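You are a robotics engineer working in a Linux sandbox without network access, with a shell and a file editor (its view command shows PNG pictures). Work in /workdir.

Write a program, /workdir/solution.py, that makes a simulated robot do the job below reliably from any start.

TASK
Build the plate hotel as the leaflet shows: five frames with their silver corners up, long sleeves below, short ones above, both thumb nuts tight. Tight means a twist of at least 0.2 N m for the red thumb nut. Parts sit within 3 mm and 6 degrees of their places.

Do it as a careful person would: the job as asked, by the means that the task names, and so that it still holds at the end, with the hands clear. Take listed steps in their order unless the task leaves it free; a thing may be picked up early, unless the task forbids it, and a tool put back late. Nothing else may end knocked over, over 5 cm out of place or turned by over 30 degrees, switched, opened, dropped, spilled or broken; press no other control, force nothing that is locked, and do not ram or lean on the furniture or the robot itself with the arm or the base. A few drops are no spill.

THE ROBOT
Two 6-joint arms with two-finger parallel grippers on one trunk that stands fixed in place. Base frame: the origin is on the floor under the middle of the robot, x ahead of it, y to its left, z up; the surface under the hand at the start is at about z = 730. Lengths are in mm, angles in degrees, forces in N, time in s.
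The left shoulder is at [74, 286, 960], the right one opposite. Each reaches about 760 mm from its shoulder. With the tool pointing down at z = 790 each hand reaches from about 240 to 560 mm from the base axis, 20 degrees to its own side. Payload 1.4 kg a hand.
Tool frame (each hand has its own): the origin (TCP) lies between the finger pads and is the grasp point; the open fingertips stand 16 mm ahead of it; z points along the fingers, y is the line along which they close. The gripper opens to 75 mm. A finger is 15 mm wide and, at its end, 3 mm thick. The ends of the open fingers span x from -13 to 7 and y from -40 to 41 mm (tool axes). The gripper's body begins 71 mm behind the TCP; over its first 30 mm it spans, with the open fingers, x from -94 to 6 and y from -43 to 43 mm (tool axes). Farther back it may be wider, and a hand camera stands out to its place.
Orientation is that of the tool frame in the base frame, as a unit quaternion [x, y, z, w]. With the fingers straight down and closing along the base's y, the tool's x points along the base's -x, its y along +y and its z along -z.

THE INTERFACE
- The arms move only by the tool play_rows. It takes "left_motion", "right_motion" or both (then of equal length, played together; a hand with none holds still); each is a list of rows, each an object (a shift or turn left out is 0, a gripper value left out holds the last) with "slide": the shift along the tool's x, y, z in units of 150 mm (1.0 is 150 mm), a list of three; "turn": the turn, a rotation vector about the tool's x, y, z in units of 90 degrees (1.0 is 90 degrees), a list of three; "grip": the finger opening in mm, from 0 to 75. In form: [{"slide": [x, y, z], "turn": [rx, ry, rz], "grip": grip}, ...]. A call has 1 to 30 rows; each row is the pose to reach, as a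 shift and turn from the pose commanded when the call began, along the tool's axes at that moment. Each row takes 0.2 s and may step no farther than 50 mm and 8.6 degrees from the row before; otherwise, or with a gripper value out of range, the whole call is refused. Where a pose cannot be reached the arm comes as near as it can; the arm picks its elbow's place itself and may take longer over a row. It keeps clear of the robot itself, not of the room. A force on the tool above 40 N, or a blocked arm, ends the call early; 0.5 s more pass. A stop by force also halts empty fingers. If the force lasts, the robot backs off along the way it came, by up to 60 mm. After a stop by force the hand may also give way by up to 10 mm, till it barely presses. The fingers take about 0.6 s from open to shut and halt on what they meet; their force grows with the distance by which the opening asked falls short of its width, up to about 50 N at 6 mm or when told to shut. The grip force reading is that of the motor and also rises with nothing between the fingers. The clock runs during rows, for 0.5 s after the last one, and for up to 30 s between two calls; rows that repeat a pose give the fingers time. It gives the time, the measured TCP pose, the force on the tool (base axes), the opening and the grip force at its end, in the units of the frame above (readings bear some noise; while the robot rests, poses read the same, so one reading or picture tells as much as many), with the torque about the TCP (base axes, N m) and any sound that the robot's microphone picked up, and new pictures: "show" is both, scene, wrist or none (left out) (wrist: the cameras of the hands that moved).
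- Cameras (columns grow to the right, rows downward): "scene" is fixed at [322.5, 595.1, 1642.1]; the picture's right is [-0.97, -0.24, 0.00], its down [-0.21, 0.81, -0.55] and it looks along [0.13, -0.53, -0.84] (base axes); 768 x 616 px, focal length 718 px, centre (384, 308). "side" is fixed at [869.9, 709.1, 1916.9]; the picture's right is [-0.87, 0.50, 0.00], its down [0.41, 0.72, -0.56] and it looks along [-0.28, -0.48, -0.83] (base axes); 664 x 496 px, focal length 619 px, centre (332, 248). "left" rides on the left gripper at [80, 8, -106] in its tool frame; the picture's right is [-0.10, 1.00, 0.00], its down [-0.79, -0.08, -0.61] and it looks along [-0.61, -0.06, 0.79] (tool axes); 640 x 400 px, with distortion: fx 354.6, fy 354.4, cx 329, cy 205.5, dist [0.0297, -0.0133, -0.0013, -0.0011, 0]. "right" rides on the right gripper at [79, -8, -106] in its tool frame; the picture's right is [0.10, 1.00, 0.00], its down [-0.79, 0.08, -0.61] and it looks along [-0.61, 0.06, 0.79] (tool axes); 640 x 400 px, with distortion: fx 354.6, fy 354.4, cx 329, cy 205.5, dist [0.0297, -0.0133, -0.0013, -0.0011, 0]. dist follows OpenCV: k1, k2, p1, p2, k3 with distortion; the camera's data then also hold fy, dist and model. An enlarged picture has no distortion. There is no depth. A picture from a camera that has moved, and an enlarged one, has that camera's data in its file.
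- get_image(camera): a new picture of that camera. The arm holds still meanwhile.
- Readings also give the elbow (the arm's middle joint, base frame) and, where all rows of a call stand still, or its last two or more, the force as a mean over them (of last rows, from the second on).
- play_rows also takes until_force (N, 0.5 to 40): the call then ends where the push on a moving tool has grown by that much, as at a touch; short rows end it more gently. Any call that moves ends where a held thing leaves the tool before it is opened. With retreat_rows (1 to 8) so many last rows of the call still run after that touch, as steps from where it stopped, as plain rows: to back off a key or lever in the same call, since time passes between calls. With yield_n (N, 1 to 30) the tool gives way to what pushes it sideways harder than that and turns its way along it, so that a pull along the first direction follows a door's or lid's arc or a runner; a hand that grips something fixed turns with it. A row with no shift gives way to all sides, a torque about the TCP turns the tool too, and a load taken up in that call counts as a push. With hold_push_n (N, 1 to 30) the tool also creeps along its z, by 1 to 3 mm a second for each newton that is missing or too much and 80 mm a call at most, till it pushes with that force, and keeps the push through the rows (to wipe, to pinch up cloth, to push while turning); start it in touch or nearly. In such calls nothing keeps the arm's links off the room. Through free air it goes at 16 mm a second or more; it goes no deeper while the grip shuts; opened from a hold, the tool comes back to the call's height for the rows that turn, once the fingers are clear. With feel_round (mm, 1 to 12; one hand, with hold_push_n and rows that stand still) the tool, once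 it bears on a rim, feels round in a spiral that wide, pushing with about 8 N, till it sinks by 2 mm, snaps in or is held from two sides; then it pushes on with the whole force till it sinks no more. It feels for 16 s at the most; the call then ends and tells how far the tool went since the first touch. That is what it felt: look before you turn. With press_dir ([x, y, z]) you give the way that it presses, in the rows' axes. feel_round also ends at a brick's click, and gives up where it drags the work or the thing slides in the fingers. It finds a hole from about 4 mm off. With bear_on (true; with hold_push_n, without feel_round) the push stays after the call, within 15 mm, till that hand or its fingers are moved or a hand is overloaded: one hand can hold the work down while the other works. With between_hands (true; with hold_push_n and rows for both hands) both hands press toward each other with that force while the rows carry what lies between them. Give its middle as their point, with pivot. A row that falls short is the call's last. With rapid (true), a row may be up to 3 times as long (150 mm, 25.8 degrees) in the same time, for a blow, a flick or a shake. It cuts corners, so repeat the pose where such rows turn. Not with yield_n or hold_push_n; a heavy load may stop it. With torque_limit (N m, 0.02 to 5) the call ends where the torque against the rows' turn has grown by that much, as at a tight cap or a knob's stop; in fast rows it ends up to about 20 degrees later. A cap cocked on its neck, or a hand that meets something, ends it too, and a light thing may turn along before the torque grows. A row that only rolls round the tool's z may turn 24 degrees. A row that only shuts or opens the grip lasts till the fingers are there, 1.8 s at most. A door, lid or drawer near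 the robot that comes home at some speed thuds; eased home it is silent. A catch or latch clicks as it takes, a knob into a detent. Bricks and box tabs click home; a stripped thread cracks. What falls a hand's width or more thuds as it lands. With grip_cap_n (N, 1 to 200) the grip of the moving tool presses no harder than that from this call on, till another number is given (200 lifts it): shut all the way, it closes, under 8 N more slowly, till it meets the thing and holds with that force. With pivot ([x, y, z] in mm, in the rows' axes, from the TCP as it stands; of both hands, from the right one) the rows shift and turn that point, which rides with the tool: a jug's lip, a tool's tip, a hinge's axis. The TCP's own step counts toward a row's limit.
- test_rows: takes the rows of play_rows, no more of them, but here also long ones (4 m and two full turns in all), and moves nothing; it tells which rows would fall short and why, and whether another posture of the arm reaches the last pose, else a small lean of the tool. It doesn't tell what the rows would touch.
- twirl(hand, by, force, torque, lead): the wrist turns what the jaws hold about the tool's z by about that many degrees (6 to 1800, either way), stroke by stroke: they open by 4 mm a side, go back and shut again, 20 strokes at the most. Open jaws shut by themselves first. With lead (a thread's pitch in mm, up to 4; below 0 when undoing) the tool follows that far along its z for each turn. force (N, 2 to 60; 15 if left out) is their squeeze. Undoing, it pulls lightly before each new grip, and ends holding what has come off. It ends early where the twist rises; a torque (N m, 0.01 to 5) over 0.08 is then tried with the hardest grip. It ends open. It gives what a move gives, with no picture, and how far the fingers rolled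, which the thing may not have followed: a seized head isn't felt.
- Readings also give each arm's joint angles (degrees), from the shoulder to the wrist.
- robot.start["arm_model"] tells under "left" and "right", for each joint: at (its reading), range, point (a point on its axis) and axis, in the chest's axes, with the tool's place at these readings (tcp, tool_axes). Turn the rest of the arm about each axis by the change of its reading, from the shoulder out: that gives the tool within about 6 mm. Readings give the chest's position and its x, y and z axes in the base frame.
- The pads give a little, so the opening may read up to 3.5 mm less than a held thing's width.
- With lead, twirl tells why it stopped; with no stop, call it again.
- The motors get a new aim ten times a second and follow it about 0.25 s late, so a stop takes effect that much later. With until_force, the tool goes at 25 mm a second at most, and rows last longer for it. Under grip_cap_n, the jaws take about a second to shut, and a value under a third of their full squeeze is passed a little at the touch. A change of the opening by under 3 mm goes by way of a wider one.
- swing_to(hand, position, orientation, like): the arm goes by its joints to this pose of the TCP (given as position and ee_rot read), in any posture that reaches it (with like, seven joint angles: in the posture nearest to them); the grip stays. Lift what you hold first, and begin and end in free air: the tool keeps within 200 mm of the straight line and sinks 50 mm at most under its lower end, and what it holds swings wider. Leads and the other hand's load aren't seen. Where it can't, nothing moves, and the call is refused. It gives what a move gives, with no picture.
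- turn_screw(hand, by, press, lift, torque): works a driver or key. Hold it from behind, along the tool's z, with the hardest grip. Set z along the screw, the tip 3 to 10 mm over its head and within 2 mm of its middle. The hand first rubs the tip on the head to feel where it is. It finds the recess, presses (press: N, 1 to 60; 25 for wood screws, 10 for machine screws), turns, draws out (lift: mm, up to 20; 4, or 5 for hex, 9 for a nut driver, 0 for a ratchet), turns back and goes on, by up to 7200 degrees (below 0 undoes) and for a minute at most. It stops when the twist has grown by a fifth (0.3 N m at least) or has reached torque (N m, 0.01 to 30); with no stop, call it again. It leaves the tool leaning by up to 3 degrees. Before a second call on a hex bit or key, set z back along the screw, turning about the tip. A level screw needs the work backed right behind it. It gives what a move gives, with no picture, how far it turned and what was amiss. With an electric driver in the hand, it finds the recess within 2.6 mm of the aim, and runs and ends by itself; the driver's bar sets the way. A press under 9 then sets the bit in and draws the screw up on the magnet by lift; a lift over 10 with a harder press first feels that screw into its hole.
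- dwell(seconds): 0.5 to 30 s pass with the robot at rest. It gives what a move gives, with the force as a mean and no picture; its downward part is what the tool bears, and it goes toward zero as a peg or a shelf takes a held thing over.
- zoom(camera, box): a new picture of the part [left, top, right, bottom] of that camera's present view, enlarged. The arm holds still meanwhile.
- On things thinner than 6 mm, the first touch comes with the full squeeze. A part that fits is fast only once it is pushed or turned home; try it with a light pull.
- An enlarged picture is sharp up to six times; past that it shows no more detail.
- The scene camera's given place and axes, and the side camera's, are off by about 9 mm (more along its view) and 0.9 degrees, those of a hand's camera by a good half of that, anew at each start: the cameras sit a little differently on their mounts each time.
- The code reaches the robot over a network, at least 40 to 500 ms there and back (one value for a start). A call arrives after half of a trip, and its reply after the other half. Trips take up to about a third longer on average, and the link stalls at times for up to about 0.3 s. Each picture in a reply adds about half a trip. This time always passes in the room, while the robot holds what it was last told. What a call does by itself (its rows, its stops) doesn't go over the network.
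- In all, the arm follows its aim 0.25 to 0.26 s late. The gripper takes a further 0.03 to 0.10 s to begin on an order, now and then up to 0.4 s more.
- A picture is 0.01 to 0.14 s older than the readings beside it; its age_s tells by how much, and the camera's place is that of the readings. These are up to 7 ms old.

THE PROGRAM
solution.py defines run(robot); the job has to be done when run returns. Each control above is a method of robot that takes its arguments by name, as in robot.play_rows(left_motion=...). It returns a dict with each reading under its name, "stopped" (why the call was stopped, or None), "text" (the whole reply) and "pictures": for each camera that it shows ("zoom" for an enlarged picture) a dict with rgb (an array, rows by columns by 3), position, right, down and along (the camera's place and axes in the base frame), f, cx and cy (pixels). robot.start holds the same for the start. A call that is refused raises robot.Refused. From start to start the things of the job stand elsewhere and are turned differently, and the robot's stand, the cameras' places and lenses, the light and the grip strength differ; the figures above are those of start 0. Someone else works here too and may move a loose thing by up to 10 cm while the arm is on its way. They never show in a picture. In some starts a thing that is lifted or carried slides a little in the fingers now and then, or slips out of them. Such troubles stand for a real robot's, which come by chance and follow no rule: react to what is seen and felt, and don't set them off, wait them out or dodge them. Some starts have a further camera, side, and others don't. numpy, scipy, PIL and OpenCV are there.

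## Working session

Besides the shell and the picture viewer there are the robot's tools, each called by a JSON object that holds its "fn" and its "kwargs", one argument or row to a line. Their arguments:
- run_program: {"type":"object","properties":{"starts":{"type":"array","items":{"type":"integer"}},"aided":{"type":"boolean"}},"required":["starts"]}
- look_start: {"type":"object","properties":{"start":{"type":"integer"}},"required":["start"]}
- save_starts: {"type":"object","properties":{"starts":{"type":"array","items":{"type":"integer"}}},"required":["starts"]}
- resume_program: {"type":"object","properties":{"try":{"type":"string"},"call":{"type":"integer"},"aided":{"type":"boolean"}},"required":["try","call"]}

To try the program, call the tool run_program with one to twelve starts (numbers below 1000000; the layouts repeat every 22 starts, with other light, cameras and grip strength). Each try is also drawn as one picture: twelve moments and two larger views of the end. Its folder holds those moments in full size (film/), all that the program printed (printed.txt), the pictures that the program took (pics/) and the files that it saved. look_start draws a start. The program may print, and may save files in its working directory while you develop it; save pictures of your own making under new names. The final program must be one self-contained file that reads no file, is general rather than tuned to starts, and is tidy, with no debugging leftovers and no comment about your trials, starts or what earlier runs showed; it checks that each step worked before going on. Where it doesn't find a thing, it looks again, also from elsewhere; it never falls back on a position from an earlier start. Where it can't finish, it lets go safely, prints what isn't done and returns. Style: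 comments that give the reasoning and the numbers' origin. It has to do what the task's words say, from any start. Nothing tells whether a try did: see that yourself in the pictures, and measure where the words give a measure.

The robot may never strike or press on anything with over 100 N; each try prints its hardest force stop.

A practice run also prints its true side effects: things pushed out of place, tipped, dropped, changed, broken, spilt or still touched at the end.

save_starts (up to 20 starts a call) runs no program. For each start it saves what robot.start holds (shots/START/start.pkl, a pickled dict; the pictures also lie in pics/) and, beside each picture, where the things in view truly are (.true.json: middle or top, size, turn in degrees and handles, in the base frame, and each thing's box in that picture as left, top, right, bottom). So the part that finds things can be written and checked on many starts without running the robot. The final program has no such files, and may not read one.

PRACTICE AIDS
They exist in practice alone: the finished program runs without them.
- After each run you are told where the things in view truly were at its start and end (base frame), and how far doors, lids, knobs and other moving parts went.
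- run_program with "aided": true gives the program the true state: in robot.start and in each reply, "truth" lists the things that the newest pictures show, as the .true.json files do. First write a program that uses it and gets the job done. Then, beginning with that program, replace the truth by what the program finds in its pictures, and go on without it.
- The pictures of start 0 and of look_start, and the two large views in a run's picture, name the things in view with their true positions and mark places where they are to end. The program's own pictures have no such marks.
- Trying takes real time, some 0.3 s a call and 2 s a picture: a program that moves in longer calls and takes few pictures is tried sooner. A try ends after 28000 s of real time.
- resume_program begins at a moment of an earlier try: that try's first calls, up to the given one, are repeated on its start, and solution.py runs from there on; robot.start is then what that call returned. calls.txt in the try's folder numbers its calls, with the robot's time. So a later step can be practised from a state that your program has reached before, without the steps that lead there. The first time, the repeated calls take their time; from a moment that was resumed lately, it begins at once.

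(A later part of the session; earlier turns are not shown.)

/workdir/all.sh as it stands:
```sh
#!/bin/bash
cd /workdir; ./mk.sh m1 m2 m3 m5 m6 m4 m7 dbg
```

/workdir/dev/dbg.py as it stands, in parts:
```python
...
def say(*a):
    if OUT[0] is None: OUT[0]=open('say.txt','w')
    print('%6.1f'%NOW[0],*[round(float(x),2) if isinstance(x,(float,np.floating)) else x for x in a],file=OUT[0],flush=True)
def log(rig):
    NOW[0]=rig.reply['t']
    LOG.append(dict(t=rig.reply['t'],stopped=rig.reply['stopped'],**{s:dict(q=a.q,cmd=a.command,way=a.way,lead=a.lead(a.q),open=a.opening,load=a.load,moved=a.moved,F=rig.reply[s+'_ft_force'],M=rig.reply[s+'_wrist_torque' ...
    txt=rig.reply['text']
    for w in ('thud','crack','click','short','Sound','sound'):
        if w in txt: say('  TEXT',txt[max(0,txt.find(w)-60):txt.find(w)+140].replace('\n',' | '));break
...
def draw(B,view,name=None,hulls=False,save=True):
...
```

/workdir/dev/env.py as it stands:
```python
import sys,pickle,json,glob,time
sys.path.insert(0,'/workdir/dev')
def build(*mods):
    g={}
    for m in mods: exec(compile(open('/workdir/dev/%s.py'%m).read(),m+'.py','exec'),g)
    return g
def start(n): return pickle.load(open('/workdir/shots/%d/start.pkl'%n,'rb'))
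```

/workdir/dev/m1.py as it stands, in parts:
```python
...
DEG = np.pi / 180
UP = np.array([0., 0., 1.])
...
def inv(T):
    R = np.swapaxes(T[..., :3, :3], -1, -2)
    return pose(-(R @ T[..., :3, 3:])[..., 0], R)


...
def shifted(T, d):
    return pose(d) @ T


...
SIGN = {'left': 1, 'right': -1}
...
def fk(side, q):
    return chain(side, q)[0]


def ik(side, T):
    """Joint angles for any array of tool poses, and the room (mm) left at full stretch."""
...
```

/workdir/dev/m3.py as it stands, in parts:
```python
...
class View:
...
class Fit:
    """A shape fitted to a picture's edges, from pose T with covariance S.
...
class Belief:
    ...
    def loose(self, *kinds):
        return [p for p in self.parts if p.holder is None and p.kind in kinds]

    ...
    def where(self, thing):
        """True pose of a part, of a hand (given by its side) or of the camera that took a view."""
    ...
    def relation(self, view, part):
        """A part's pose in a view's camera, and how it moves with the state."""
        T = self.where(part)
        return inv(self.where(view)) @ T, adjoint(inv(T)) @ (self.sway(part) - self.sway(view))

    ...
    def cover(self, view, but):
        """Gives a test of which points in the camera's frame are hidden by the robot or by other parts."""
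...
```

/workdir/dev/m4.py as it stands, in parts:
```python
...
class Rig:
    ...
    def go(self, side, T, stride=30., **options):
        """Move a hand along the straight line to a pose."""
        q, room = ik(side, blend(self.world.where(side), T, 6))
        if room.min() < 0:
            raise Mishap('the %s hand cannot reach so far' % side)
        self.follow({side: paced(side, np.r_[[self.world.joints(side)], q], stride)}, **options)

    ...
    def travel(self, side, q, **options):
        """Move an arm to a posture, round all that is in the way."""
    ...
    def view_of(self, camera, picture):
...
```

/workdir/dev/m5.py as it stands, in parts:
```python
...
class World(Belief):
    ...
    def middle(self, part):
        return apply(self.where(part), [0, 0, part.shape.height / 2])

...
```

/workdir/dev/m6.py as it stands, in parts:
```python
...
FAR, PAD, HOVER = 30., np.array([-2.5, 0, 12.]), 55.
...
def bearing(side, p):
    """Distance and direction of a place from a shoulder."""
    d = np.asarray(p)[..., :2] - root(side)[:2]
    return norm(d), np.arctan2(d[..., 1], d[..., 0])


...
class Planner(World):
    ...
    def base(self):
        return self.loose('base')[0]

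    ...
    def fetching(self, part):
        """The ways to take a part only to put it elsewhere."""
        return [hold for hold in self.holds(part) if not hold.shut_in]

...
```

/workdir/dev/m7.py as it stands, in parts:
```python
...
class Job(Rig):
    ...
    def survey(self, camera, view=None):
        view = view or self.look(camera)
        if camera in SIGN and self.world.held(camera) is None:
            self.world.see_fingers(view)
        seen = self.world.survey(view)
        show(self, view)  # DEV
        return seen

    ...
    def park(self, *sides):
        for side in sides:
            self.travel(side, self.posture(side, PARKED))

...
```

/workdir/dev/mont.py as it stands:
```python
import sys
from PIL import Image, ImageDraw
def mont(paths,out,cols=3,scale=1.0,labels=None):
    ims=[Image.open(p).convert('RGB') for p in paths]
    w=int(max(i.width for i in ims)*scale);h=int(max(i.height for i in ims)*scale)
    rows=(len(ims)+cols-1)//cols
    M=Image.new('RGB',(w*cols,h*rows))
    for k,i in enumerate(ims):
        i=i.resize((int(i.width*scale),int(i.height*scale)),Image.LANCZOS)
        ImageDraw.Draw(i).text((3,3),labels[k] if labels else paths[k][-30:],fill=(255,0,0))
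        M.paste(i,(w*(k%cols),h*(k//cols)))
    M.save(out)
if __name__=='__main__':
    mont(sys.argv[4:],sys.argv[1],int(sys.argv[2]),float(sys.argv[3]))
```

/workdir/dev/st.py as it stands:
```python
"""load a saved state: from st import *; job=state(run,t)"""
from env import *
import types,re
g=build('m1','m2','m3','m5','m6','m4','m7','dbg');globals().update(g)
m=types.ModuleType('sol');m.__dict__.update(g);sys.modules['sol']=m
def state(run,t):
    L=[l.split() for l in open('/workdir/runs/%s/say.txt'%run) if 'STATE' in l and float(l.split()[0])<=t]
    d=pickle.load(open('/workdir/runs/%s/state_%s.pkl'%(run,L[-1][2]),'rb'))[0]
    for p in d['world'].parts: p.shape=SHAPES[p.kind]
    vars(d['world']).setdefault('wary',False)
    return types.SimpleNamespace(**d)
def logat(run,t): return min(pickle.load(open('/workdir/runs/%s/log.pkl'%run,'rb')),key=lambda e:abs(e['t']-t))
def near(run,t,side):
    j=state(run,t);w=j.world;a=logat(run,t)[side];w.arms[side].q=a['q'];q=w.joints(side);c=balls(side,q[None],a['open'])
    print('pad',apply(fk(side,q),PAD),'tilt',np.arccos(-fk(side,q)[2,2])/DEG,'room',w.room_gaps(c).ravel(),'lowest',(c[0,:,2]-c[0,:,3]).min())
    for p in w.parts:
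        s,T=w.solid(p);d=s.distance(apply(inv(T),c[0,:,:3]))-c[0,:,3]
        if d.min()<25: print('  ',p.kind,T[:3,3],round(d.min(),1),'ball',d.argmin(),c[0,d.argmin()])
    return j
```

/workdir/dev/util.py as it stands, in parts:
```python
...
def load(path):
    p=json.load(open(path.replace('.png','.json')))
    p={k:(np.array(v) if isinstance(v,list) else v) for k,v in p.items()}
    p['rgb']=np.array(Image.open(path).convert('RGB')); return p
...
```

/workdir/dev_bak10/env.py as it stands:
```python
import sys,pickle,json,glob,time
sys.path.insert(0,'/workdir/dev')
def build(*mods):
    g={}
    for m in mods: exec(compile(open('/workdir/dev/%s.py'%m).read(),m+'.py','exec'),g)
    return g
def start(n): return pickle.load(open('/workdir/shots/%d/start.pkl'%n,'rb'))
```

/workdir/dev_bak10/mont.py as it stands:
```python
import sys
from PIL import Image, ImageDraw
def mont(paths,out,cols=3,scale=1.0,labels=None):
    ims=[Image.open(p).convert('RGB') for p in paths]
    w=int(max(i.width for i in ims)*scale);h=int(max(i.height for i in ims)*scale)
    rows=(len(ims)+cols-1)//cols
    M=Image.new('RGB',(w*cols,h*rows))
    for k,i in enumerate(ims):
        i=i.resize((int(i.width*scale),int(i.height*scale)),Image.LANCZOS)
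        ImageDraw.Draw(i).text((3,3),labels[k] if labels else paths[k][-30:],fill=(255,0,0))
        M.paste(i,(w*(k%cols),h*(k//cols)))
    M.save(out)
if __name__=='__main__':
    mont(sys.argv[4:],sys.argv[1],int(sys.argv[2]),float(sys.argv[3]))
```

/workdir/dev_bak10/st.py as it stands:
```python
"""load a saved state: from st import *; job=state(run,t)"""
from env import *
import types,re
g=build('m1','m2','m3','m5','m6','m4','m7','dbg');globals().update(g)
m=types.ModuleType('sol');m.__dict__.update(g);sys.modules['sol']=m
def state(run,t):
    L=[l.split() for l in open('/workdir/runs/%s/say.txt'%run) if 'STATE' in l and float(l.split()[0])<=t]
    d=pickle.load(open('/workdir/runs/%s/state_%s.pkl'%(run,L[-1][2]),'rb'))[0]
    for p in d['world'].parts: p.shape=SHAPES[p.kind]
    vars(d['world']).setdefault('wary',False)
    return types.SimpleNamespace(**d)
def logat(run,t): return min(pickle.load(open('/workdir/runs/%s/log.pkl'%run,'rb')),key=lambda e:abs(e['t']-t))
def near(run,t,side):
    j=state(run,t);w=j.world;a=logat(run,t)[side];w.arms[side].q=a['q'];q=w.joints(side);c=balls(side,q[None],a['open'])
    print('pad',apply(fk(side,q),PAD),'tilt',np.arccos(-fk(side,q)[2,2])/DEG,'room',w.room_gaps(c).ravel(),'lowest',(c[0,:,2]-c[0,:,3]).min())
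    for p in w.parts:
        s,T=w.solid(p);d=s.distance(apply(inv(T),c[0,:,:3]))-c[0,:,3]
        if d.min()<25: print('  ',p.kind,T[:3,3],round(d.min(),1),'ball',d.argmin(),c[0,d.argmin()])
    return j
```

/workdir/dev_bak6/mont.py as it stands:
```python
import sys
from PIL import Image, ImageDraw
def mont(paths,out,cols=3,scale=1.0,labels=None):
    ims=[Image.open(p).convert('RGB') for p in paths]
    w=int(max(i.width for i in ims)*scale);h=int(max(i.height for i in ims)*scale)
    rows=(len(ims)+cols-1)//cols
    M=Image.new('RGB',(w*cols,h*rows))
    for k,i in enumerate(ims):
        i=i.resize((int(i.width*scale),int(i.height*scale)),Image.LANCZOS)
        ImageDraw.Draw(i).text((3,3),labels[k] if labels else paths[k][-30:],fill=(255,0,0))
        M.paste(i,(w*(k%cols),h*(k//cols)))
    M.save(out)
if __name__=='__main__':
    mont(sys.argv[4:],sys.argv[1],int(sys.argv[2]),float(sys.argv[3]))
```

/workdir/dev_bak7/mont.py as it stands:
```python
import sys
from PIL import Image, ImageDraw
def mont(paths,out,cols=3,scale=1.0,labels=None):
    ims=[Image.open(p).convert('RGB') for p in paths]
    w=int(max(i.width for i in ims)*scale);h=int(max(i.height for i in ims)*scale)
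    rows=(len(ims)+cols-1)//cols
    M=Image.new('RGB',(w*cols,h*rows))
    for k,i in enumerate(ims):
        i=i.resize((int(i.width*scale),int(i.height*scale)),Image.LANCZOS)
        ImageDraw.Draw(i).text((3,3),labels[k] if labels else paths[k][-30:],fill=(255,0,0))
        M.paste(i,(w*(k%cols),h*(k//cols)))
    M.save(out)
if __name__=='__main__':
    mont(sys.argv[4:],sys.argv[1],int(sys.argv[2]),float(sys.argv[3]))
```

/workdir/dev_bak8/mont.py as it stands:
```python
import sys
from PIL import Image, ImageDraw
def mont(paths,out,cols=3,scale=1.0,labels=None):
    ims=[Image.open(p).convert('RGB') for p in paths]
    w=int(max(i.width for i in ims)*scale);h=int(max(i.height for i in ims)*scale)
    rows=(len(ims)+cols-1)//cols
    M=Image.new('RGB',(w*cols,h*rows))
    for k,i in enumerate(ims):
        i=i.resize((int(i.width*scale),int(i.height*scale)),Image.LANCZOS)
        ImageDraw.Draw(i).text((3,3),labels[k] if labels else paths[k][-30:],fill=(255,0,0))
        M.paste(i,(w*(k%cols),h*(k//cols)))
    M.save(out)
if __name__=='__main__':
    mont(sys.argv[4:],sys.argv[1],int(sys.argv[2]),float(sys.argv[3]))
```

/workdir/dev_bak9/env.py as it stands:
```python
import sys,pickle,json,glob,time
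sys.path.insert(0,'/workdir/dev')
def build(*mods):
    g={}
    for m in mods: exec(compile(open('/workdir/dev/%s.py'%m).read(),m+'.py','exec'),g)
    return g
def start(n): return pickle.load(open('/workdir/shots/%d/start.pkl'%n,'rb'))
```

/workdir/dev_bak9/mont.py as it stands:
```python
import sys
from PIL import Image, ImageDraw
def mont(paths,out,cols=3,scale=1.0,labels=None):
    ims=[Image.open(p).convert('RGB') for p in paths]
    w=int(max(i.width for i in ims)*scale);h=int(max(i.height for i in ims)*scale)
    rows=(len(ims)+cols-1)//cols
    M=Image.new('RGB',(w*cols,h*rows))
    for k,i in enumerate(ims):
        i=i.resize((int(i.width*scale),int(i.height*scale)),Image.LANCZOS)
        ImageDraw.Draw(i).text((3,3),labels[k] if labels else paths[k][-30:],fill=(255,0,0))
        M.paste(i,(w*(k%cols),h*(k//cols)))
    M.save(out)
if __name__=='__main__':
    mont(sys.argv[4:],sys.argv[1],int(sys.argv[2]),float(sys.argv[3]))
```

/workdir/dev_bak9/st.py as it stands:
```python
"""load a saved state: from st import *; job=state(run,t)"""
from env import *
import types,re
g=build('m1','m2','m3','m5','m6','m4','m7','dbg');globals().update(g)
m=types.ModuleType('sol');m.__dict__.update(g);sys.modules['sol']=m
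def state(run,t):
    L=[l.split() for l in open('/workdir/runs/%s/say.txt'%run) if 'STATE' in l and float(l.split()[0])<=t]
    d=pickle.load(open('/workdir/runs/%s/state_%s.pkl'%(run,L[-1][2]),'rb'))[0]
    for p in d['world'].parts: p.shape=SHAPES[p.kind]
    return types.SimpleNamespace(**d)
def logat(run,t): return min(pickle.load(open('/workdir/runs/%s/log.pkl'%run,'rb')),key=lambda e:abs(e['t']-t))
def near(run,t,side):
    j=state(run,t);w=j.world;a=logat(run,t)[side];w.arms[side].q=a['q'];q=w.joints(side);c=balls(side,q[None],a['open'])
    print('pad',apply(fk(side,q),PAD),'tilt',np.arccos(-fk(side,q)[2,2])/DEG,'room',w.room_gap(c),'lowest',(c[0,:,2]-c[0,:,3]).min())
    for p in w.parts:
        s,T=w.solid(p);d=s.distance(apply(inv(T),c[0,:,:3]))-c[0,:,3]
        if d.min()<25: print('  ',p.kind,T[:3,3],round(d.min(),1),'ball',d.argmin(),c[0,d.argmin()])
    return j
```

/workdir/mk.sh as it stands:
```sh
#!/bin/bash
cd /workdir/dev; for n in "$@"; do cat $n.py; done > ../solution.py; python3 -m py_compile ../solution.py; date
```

```bash
cd /workdir/dev; export OMP_NUM_THREADS=1; cat > c5.py <<'EOF'
from st import *
import util
run='025_start74'
L=pickle.load(open('/workdir/runs/%s/log.pkl'%run,'rb'))
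for e in L:
    if e['t']>36:
        a=e['right'];print('%.1f'%e['t'],'q',a['q']/DEG,'cmd',a['cmd']/DEG,'tcp',fk('right',a['q'])[:3,3],'cmdtcp',fk('right',a['cmd'])[:3,3],'F',a['F'],a['M'])
j=state(run,60);w=j.world
for k in ('035','047','059'):
    p=util.load('/workdir/runs/%s/pics/%s_right.png'%(run,k));v=View('right',p);print(k,ik('right',v.given@inv(w.mounts['right']))[0]/DEG)
EOF
python3 c5.py; ls ../runs/025_start74/film; cat ../runs/025_start74/calls.txt | head -3
```

```text
39.0 q [ 37.38   9.4    5.44  76.11   1.27 -24.05] cmd [ 37.5    8.34   4.52  76.7    0.81 -24.81] tcp [ 288.7 -152.5  976.5] cmdtcp [ 288.86 -150.6   984.8 ] F [1.8, 0.2, -0.9] [0.02, -0.06, -0.07]
42.5 q [-1.1  -1.46  8.74 71.4  -1.55 -2.91] cmd [-1.32 -2.54  9.01 70.88 -2.03 -2.04] tcp [ 328.1 -302.9 1008.1] cmdtcp [ 328.36 -301.83 1011.67] F [1.8, 0.6, 0.6] [-0.04, 0.04, 0.03]
50.0 q [  8.3   76.27 -57.73  26.72  30.69  32.33] cmd [  8.62  78.13 -58.74  26.49  31.57  32.6 ] tcp [ 725.2 -268.3  812.8] cmdtcp [ 724.32 -266.96  800.08] F [-6.2, -2.8, 0.6] [0.03, -0.02, 0.06]
56.0 q [-0.76 -1.89  8.54 71.09 -1.13 -2.25] cmd [-1.14 -2.56  9.17 72.15 -1.81 -3.1 ] tcp [ 329.8 -302.  1010.9] cmdtcp [ 322.36 -302.36 1010.88] F [1.8, 0.4, 1.1] [0.02, 0.0, -0.06]
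58.3 q [-0.73 -1.91  9.07 71.16 -1.11 -2.23] cmd [-1.14 -2.56  9.17 72.15 -1.81 -3.1 ] tcp [ 327.5 -301.9 1008.6] cmdtcp [ 322.36 -302.36 1010.88] F [2.4, 0.7, 1.2] [-0.03, -0.02, -0.03]
63.9 q [-0.75 -1.87  9.08 71.23 -1.11 -2.25] cmd [-1.14 -2.56  9.17 72.15 -1.81 -3.1 ] tcp [ 327.2 -302.  1008.4] cmdtcp [ 322.36 -302.36 1010.88] F [2.1, 0.2, 1.4] [-0.04, -0.02, -0.01]
67.9 q [  1.83  74.86 -54.05  20.29   1.7    2.19] cmd [  2.05  76.63 -56.07  19.74   2.25   2.75] tcp [ 737.3 -281.6  806.9] cmdtcp [ 742.05 -280.02  802.27] F [-6.0, -0.4, 0.2] [-0.01, 0.05, 0.0]
74.1 q [-0.73 -1.24  8.06 71.62 -1.12 -2.35] cmd [-1.12 -2.59  9.21 72.13 -1.78 -3.11] tcp [ 329.9 -302.  1010.2] cmdtcp [ 322.26 -302.35 1010.83] F [1.6, 0.8, 1.4] [-0.04, -0.03, 0.0]
76.4 q [-0.75 -1.16  8.   71.71 -1.12 -2.37] cmd [-1.12 -2.59  9.21 72.13 -1.78 -3.11] tcp [ 329.8 -302.1 1010.1] cmdtcp [ 322.26 -302.35 1010.83] F [3.5, -0.3, 0.7] [-0.04, -0.02, -0.02]
82.0 q [-0.75 -1.25  8.13 71.67 -1.12 -2.37] cmd [-1.12 -2.59  9.21 72.13 -1.78 -3.11] tcp [ 329.4 -302.1 1009.9] cmdtcp [ 322.26 -302.35 1010.83] F [1.7, 0.0, 0.4] [-0.04, -0.05, -0.04]
86.0 q [  1.54  77.03 -58.12  20.17   0.98   1.58] cmd [  1.98  78.57 -59.97  21.68   1.79   2.31] tcp [ 747.3 -283.2  811. ] cmdtcp [ 744.9  -279.8   802.16] F [-6.3, -1.0, 1.4] [0.04, -0.06, 0.0]
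92.3 q [-0.7  -1.59  8.68 71.12 -1.23 -2.3 ] cmd [-1.12 -2.61  9.24 72.12 -1.78 -3.11] tcp [ 329.4 -301.5 1009. ] cmdtcp [ 322.19 -302.34 1010.79] F [1.6, 1.2, 1.1] [-0.02, -0.01, -0.01]
94.5 q [-0.74 -1.55  8.79 71.2  -1.23 -2.35] cmd [-1.12 -2.61  9.24 72.12 -1.78 -3.11] tcp [ 328.7 -301.7 1008.3] cmdtcp [ 322.19 -302.34 1010.79] F [2.8, 1.1, 1.0] [-0.04, -0.04, -0.02]
035 [  8.37  76.27 -57.17  26.45  30.7   32.27]
047 [  1.83  74.85 -53.9   20.2    1.63   2.14]
059 [  1.57  76.93 -57.62  20.22   1.     1.54]
00_0s.png
01_11s.png
02_18s.png
03_31s.png
04_39s.png
05_50s.png
06_56s.png
07_68s.png
08_74s.png
09_86s.png
10_92s.png
11_97s.png
1 3.7 s swing_to
2 6.3 s play_rows
3 7.1 s swing_to
```

View /workdir/runs/025_start74/film.png

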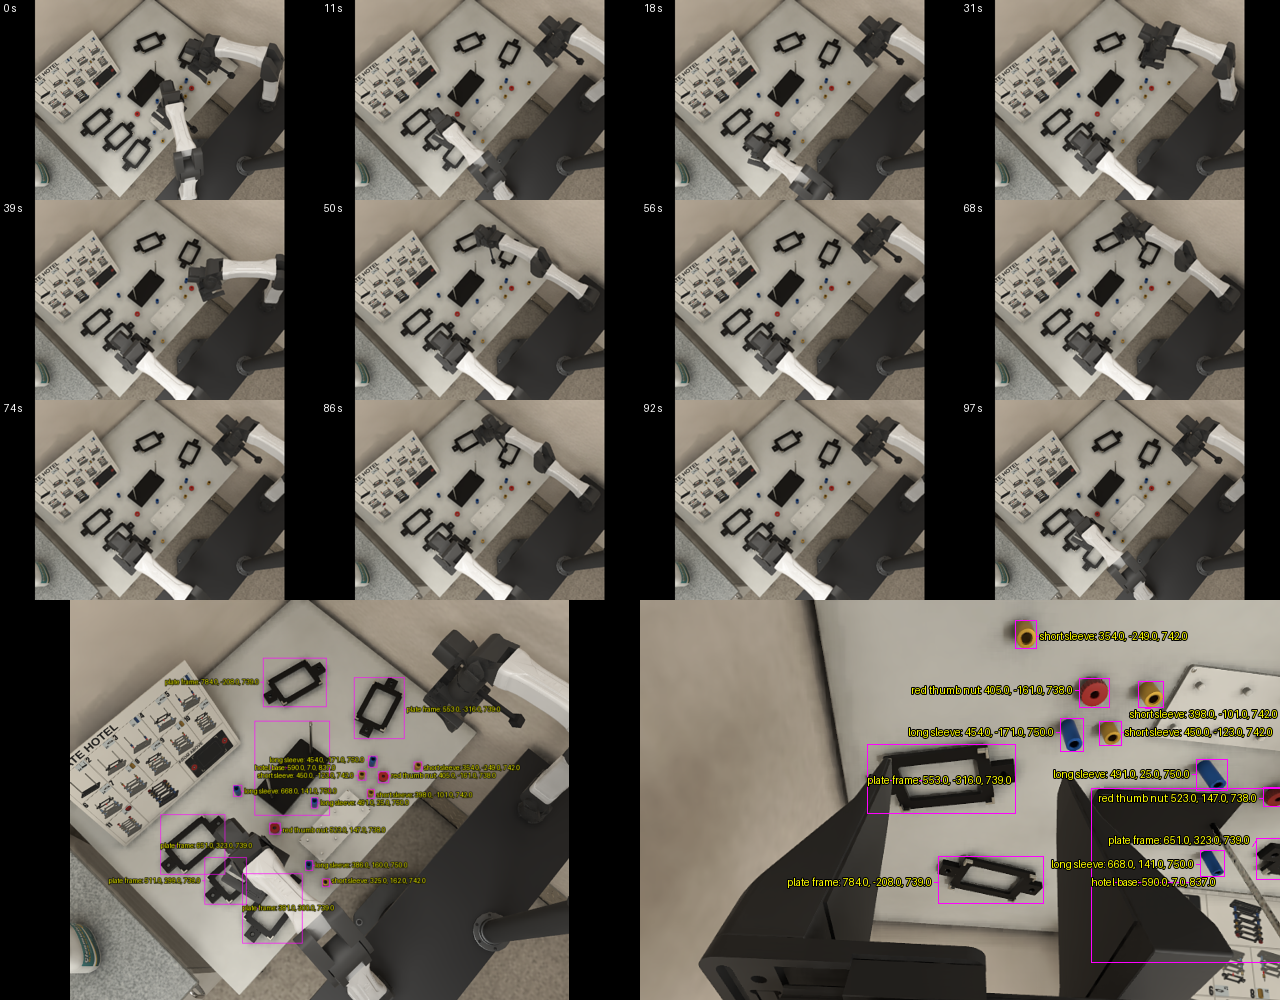

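```bash
cd /workdir; for n in 0 1 2 3 8 30; do python3 -c "
import json,glob
for f in sorted(glob.glob('shots/$n/pics/*right.json')): d=json.load(open(f));print($n,d['f'],d['fy'],d['cx'],d['cy'],d['dist'],d.get('age_s'))"; done; cd runs/025_start74; rm -f /tmp/m.png; python3 ../../dev/mont.py /tmp/m.png 1 1.2 d018_left.jpg d006_left.jpg
```

```text
0 354.6 354.4 329.0 205.5 [0.0297, -0.0133, -0.0013, -0.0011, 0] 0.025
1 354.6 354.4 329.0 205.5 [0.0297, -0.0133, -0.0013, -0.0011, 0] 0.042
2 354.6 354.4 329.0 205.5 [0.0297, -0.0133, -0.0013, -0.0011, 0] 0.037
3 354.6 354.4 329.0 205.5 [0.0297, -0.0133, -0.0013, -0.0011, 0] 0.013
8 354.6 354.4 329.0 205.5 [0.0297, -0.0133, -0.0013, -0.0011, 0] 0.034
30 354.6 354.4 329.0 205.5 [0.0297, -0.0133, -0.0013, -0.0011, 0] 0.053
```

View /tmp/m.png

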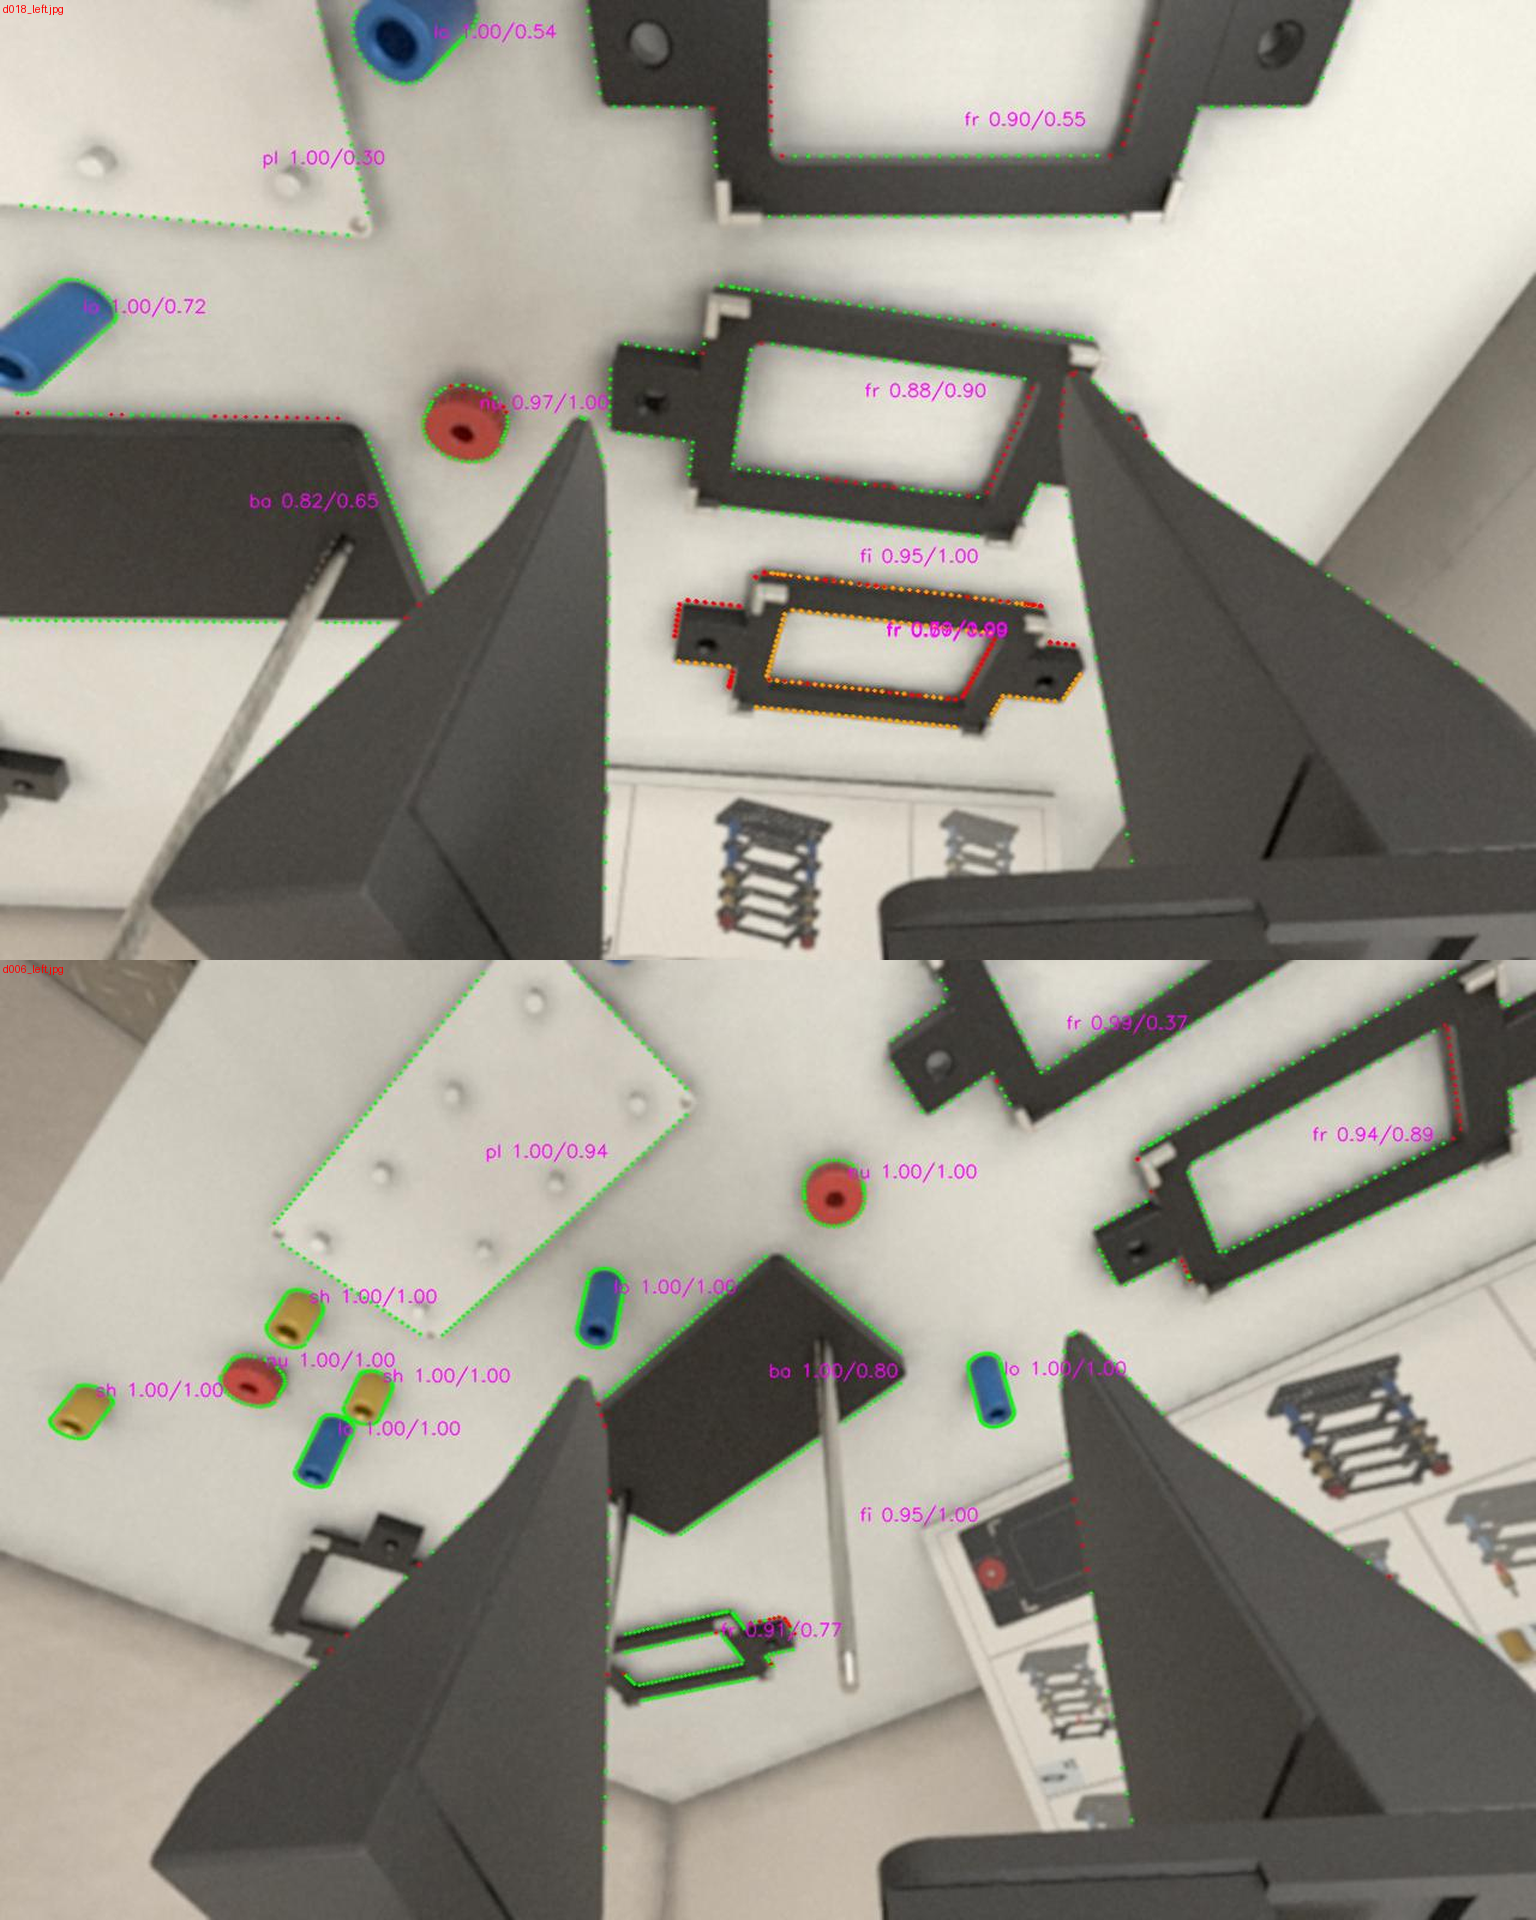

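```bash
cd /workdir/dev; cat > hook_74.py <<'EOF'
def hook(job):
    def step(self):
        w=self.world
        far=max(w.loose('frame'),key=lambda p:min(bearing(s,w.middle(p))[0] for s in SIGN))
        hold=[h for h in w.fetching(far) if h.grasp.use!='tow'][0]
        def shots(n):
            for i in range(n):
                r=self.robot.get_image(camera='right');v=self.view_of('right',r['pictures']['right']);TRUTH[:]=r.get('truth') or []
                S=np.diag([15,15,15,.05,.05,.05])**2
                f=Fit(v,far.shape,w.relation(v,far)[0],S,w.cover(v,far),True);E=w.where(v)
                C=inv(f.T) if hasattr(f,'T') else np.eye(4)
                say('shot',r['t'],r['pictures']['right'].get('age_s'),self.arms['right'].q/DEG,'fit',f.good,C[2,3],np.arcsin(C[2,2])/DEG,'belief',E[2,3]-730,np.arcsin(E[2,2])/DEG,[(t['centre'],t['yaw']) for t in TRUTH if 'frame' in t['name'] and t['centre'][0]>720])
                FITS.append((far,f));f.taken=True;draw(w,v,'shot')
        self.travel('right',ik('right',shifted(hold.pose,130*UP))[0],grip=70);say('high');shots(5)
        self.go('right',shifted(hold.pose,80*UP),10);say('mid');shots(3)
        self.go('right',shifted(hold.pose,HOVER*UP),10);say('hover');shots(3)
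        self.park('right');self.survey('scene');say('far',w.middle(far))
        self.travel('right',ik('right',shifted(hold.pose,HOVER*UP))[0],grip=70);say('direct');shots(6)
        self.park('right');self.survey('scene');say('far',w.middle(far))
        raise SystemExit
    Job.step=step
    oldr=Job.get_ready
    def ready(self): oldr(self);self.world.site=self.world.where(self.world.base())
    Job.get_ready=ready
EOF
cd ..; ./all.sh; ls dev/stop 2>/dev/null; grep -v "pic " runs/025_start52/say.txt | cut -c1-200 | tail -42 | head -36
```

```text
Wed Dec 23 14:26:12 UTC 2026
  43.3 take nut right [ 390.8  -169.75  729.49] cost 3.35 tilt 38.0 width 27.2 pitch 0 thread 45.2
  54.6   way up nut 0.62 0.34
  59.3    trim [1.73 1.63 1.44] [ 0.15 -0.39  0.25]
  60.3    trim [1.48 0.52 0.88] [-0.07 -0.3  -0.02]
  61.3   shut 25.9 56.5
  74.9    trim [3.35 1.89 2.68] [ 0.71 -2.1   0.04]
  76.8    trim [-0.56 -0.55  1.38] [ 0.11 -1.23  0.17]
  77.6    trim [-0.6  -0.35  1.75] [ 0.17 -1.1   0.07]
  77.6   left 0.78 moved 4.64
  83.3 INJECTED
  83.3 MISHAP injected drop
  83.3 STATE 50 0 False
  92.5 STATE 55 0 True
  92.5 station 0 [582.07  -7.37] 92.68 71.25 best 71.25 stay 71.25 []
  92.5 take nut right [ 704.21 -132.35  730.9 ] cost 8.99 tilt 50.0 width 27.2 pitch 0 thread 45.2
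 100.9 MISHAP the thumb nut is not where it was
 100.9 STATE 59 0 False
 108.2 STATE 63 0 True
 108.2 station 0 [582.19  -6.83] 92.7 71.62 best 71.62 stay 71.62 []
 108.2 take nut right [ 704.55 -131.77  730.89] cost 10.44 tilt 50.0 width 27.2 pitch 0 thread 45.2
 116.5 MISHAP the thumb nut is not where it was
 116.5 STATE 67 0 False
 123.8 STATE 71 0 True
 123.8 station 0 [582.21  -6.84] 92.69 71.61 best 71.61 stay 71.61 []
 123.8 take nut right [ 704.61 -131.78  730.89] cost 16.96 tilt 50.0 width 27.2 pitch 0 thread 45.2
 131.8 MISHAP the thumb nut is not where it was
 131.8 STATE 75 0 False
 139.2 STATE 79 0 True
 139.2 station 0 [583.01  -5.19] 92.92 73.75 best 73.75 stay 73.75 []
 139.2 take nut right [ 705.78 -129.99  730.87] cost 49.1 tilt 50.0 width 27.2 pitch 0 thread 45.2
 147.0 MISHAP the thumb nut is not where it was
 147.0 STATE 83 0 False
 154.2 STATE 87 0 True
 154.2 station 0 [583.06  -5.13] 92.91 73.79 best 73.79 stay 73.79 []
 154.2 take nut right [ 705.85 -129.88  730.87] cost 50.63 tilt 50.0 width 27.2 pitch 0 thread 45.2
 162.1 MISHAP the thumb nut is not where it was
```

{"fn": "run_program", "kwargs": {
  "starts": [74],
  "aided": true
}}

```text
start 74: the program ran to its end; ended at 115 s after 56 calls; force stops 0; side effects: none; picture: runs/026_start74/film.png
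truly, at the start (base frame, mm): hotel base middle [590.0, 7.0, 837.0], turned 94.0 degrees; plate frame middle [651.0, 323.0, 739.0], turned -95.0 degrees; long sleeve middle [668.0, 141.0, 750.0], turned 139.0 degrees; long sleeve middle [454.0, -171.0, 750.0], turned -14.0 degrees; plate frame middle [768.0, -211.0, 739.0], turned 69.0 degrees; long sleeve middle [491.0, 25.0, 750.0], turned -36.0 degrees; long sleeve middle [386.0, 160.0, 750.0], turned -164.0 degrees; plate frame middle [511.0, 299.0, 739.0], turned -94.0 degrees; short sleeve middle [325.0, 162.0, 742.0], turned -60.0 degrees; short sleeve middle [354.0, -249.0, 742.0], turned 14.0 degrees; plate frame middle [553.0, -316.0, 739.0], turned 105.0 degrees; short sleeve middle [398.0, -101.0, 742.0], turned 106.0 degrees; short sleeve middle [450.0, -123.0, 742.0], turned -36.0 degrees; plate frame middle [381.0, 300.0, 739.0], turned -85.0 degrees; red thumb nut middle [523.0, 147.0, 738.0], turned -63.0 degrees; red thumb nut middle [405.0, -161.0, 738.0], turned -110.0 degrees
truly, at the end (base frame, mm): hotel base middle [590.0, 7.0, 837.0], turned 94.0 degrees; plate frame middle [651.0, 323.0, 739.0], turned -95.0 degrees; long sleeve middle [668.0, 141.0, 750.0], turned 139.0 degrees; long sleeve middle [454.0, -171.0, 750.0], turned -14.0 degrees; plate frame middle [768.0, -211.0, 739.0], turned 69.0 degrees; long sleeve middle [491.0, 25.0, 750.0], turned -36.0 degrees; long sleeve middle [386.0, 160.0, 750.0], turned -164.0 degrees; plate frame middle [511.0, 299.0, 739.0], turned -94.0 degrees; short sleeve middle [325.0, 162.0, 742.0], turned -60.0 degrees; short sleeve middle [354.0, -249.0, 742.0], turned 14.0 degrees; plate frame middle [553.0, -316.0, 739.0], turned 105.0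 degrees; short sleeve middle [398.0, -101.0, 742.0], turned 106.0 degrees; short sleeve middle [450.0, -123.0, 742.0], turned -36.0 degrees; plate frame middle [381.0, 300.0, 739.0], turned -85.0 degrees; red thumb nut middle [523.0, 147.0, 738.0], turned -63.0 degrees; red thumb nut middle [405.0, -161.0, 738.0], turned -110.0 degrees
At 49 s: stopped in row 16 (right hand): the arm was blocked; the commanded pose is now the measured one.
At 60 s: stopped in row 16 (right hand): the arm was blocked; the commanded pose is now the measured one.
At 69 s: the right arm is held up.
At 79 s: stopped in row 16 (right hand): the arm was blocked; the commanded pose is now the measured one.
At 89 s: stopped in row 16 (right hand): the arm was blocked; the commanded pose is now the measured one.
At 99 s: stopped in row 16 (right hand): the arm was blocked; the commanded pose is now the measured one.
At 109 s: stopped in row 16 (right hand): the arm was blocked; the commanded pose is now the measured one.
Not done: frame (part 1 of 15) not fitted; long sleeve (part 2 of 15) not fitted; long sleeve (part 3 of 15) not fitted; frame (part 4 of 15) not fitted; long sleeve (part 5 of 15) not fitted; long sleeve (part 6 of 15) not fitted; frame (part 7 of 15) not fitted; short sleeve (part 8 of 15) not fitted; short sleeve (part 9 of 15) not fitted; frame (part 10 of 15) not fitted; short sleeve (part 11 of 15) not fitted; short sleeve (part 12 of 15) not fitted; frame (part 13 of 15) not fitted; thumb nut (part 14 of 15) not fitted; thumb nut (part 15 of 15) not fitted; left thumb nut not tight; right thumb nut not tight.
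stack 0 tight set() t 114.7
```

```bash
cd /workdir/dev; export OMP_NUM_THREADS=1; cat > c5.py <<'EOF'
from st import *
run=sys.argv[1]
L=pickle.load(open('/workdir/runs/%s/log.pkl'%run,'rb'))
for e in L:
    if float(sys.argv[2])<e['t']<float(sys.argv[3]):
        a=e[sys.argv[4]];print('%.1f'%e['t'],'q',a['q']/DEG,'cmd',a['cmd']/DEG,'tcp',fk(sys.argv[4],a['q'])[:3,3],'cmdtcp',fk(sys.argv[4],a['cmd'])[:3,3],'F',a['F'],e['stopped'] or '')
EOF
python3 c5.py 026_start74 40 200 right; grep -v "pic " ../runs/026_start74/say.txt | cut -c1-250 | head -30
```

```text
41.6 q [-0.92 -1.34  8.47 71.43 -1.27 -2.52] cmd [-1.23 -2.46  8.95 70.88 -2.04 -2.02] tcp [ 329.1 -302.6 1008.8] cmdtcp [ 328.67 -301.41 1011.61] F [2.0, 0.6, 0.9] 
49.3 q [  5.1   74.99 -68.62  38.93  17.04  18.29] cmd [  5.41  78.88 -78.03  42.44  17.81  19.09] tcp [ 722.9 -276.6  863. ] cmdtcp [ 729.43 -273.93  874.77] F [-10.3, -2.4, -1.9] stopped in row 16 (right hand): the arm was blocked; the commanded pose is now the measured one
55.5 q [-0.68 -1.72  8.53 71.04 -1.05 -2.64] cmd [-1.08 -2.41  9.12 72.13 -1.66 -3.09] tcp [ 330.2 -302.2 1010.2] cmdtcp [ 322.78 -302.52 1010.49] F [2.1, 0.4, 1.6] 
59.8 q [  5.09  73.19 -68.03  38.07  16.93  18.5 ] cmd [  5.41  78.88 -78.03  42.44  17.81  19.09] tcp [ 727.  -275.8  881.3] cmdtcp [ 729.43 -273.93  874.77] F [-10.4, -1.1, -0.8] stopped in row 16 (right hand): the arm was blocked; the commanded pose is now the measured one
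65.3 q [-0.62 -1.58  8.19 71.6  -1.09 -2.12] cmd [-1.08 -2.41  9.12 72.13 -1.66 -3.09] tcp [ 329.2 -301.4 1011.1] cmdtcp [ 322.78 -302.52 1010.49] F [2.2, 1.3, 1.6] 
69.2 q [  5.19  77.62 -73.05  41.02  16.93  18.7 ] cmd [  5.41  78.88 -78.03  42.44  17.81  19.09] tcp [ 723.7 -274.8  858.3] cmdtcp [ 729.43 -273.93  874.77] F [-0.4, -0.7, -0.6] 
74.6 q [-0.66 -1.28  8.02 71.69 -0.99 -2.29] cmd [-1.08 -2.41  9.12 72.13 -1.66 -3.09] tcp [ 329.7 -302.  1010.5] cmdtcp [ 322.78 -302.52 1010.49] F [3.2, 1.0, 0.6] 
79.0 q [  5.12  73.82 -67.65  37.68  16.96  18.33] cmd [  5.41  78.88 -78.03  42.44  17.81  19.09] tcp [ 726.3 -275.7  872.5] cmdtcp [ 729.43 -273.93  874.77] F [-10.3, -1.2, -1.8] stopped in row 16 (right hand): the arm was blocked; the commanded pose is now the measured one
84.5 q [-1.05 -1.8   8.4  71.36 -0.86 -2.69] cmd [-1.08 -2.41  9.12 72.13 -1.66 -3.09] tcp [ 329.2 -304.5 1011.1] cmdtcp [ 322.78 -302.52 1010.49] F [2.9, 0.2, 1.6] 
88.8 q [  4.87  74.39 -68.05  38.15  16.84  18.44] cmd [  5.41  78.88 -78.03  42.44  17.81  19.09] tcp [ 725.1 -278.4  867.7] cmdtcp [ 729.43 -273.93  874.77] F [-10.5, -0.7, -1.8] stopped in row 16 (right hand): the arm was blocked; the commanded pose is now the measured one
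95.0 q [-0.61 -1.36  8.23 71.1  -1.03 -2.58] cmd [-1.08 -2.41  9.12 72.13 -1.66 -3.09] tcp [ 331.4 -301.9 1010. ] cmdtcp [ 322.78 -302.52 1010.49] F [2.8, 0.2, 0.6] 
99.4 q [  4.94  79.14 -76.22  42.1   16.86  18.43] cmd [  5.41  78.88 -78.03  42.44  17.81  19.09] tcp [ 725.86 -277.52  859.95] cmdtcp [ 729.43 -273.93  874.77] F [0.9, 0.6, -0.3] stopped in row 16 (right hand): the arm was blocked; the commanded pose is now the measured one
104.8 q [-0.88 -1.32  7.59 72.73 -1.14 -2.62] cmd [-1.08 -2.41  9.12 72.13 -1.66 -3.09] tcp [ 326.8 -302.8 1012.5] cmdtcp [ 322.78 -302.52 1010.49] F [1.6, 1.0, 1.4] 
109.2 q [  5.06  70.25 -65.46  34.46  16.96  18.47] cmd [  5.41  78.88 -78.03  42.44  17.81  19.09] tcp [ 735.5 -275.5  906.2] cmdtcp [ 729.43 -273.93  874.77] F [-5.1, -0.1, 0.5] stopped in row 16 (right hand): the arm was blocked; the commanded pose is now the measured one
114.7 q [-1.26 -1.79  8.37 71.4  -1.14 -2.98] cmd [-1.08 -2.41  9.12 72.13 -1.66 -3.09] tcp [ 329.2 -304.9 1011.2] cmdtcp [ 322.78 -302.52 1010.49] F [2.3, -0.1, 1.2] 
  41.6 STATE 26 0 True
  49.3 MISHAP stopped in row 16 (right hand): the arm was blocked; the commanded pose is now the measured one
  49.3 STATE 27 0 False
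  55.5 STATE 31 0 True
  59.8 MISHAP stopped in row 16 (right hand): the arm was blocked; the commanded pose is now the measured one
  59.8 STATE 32 0 False
  65.3 STATE 35 0 True
  69.2 held up [-0.05 -0.53 -4.07  2.33  0.27 -0.18]
  69.2 MISHAP the right arm is held up
  69.2 STATE 36 0 False
  74.6 STATE 39 0 True
  79.0 MISHAP stopped in row 16 (right hand): the arm was blocked; the commanded pose is now the measured one
  79.0 STATE 40 0 False
  84.5 STATE 43 0 True
  88.8 MISHAP stopped in row 16 (right hand): the arm was blocked; the commanded pose is now the measured one
  88.8 STATE 44 0 False
  95.0 STATE 48 0 True
  99.4 MISHAP stopped in row 16 (right hand): the arm was blocked; the commanded pose is now the measured one
  99.4 STATE 49 0 False
 104.8 STATE 52 0 True
 109.2 MISHAP stopped in row 16 (right hand): the arm was blocked; the commanded pose is now the measured one
 114.7 END cpu 11.29
```

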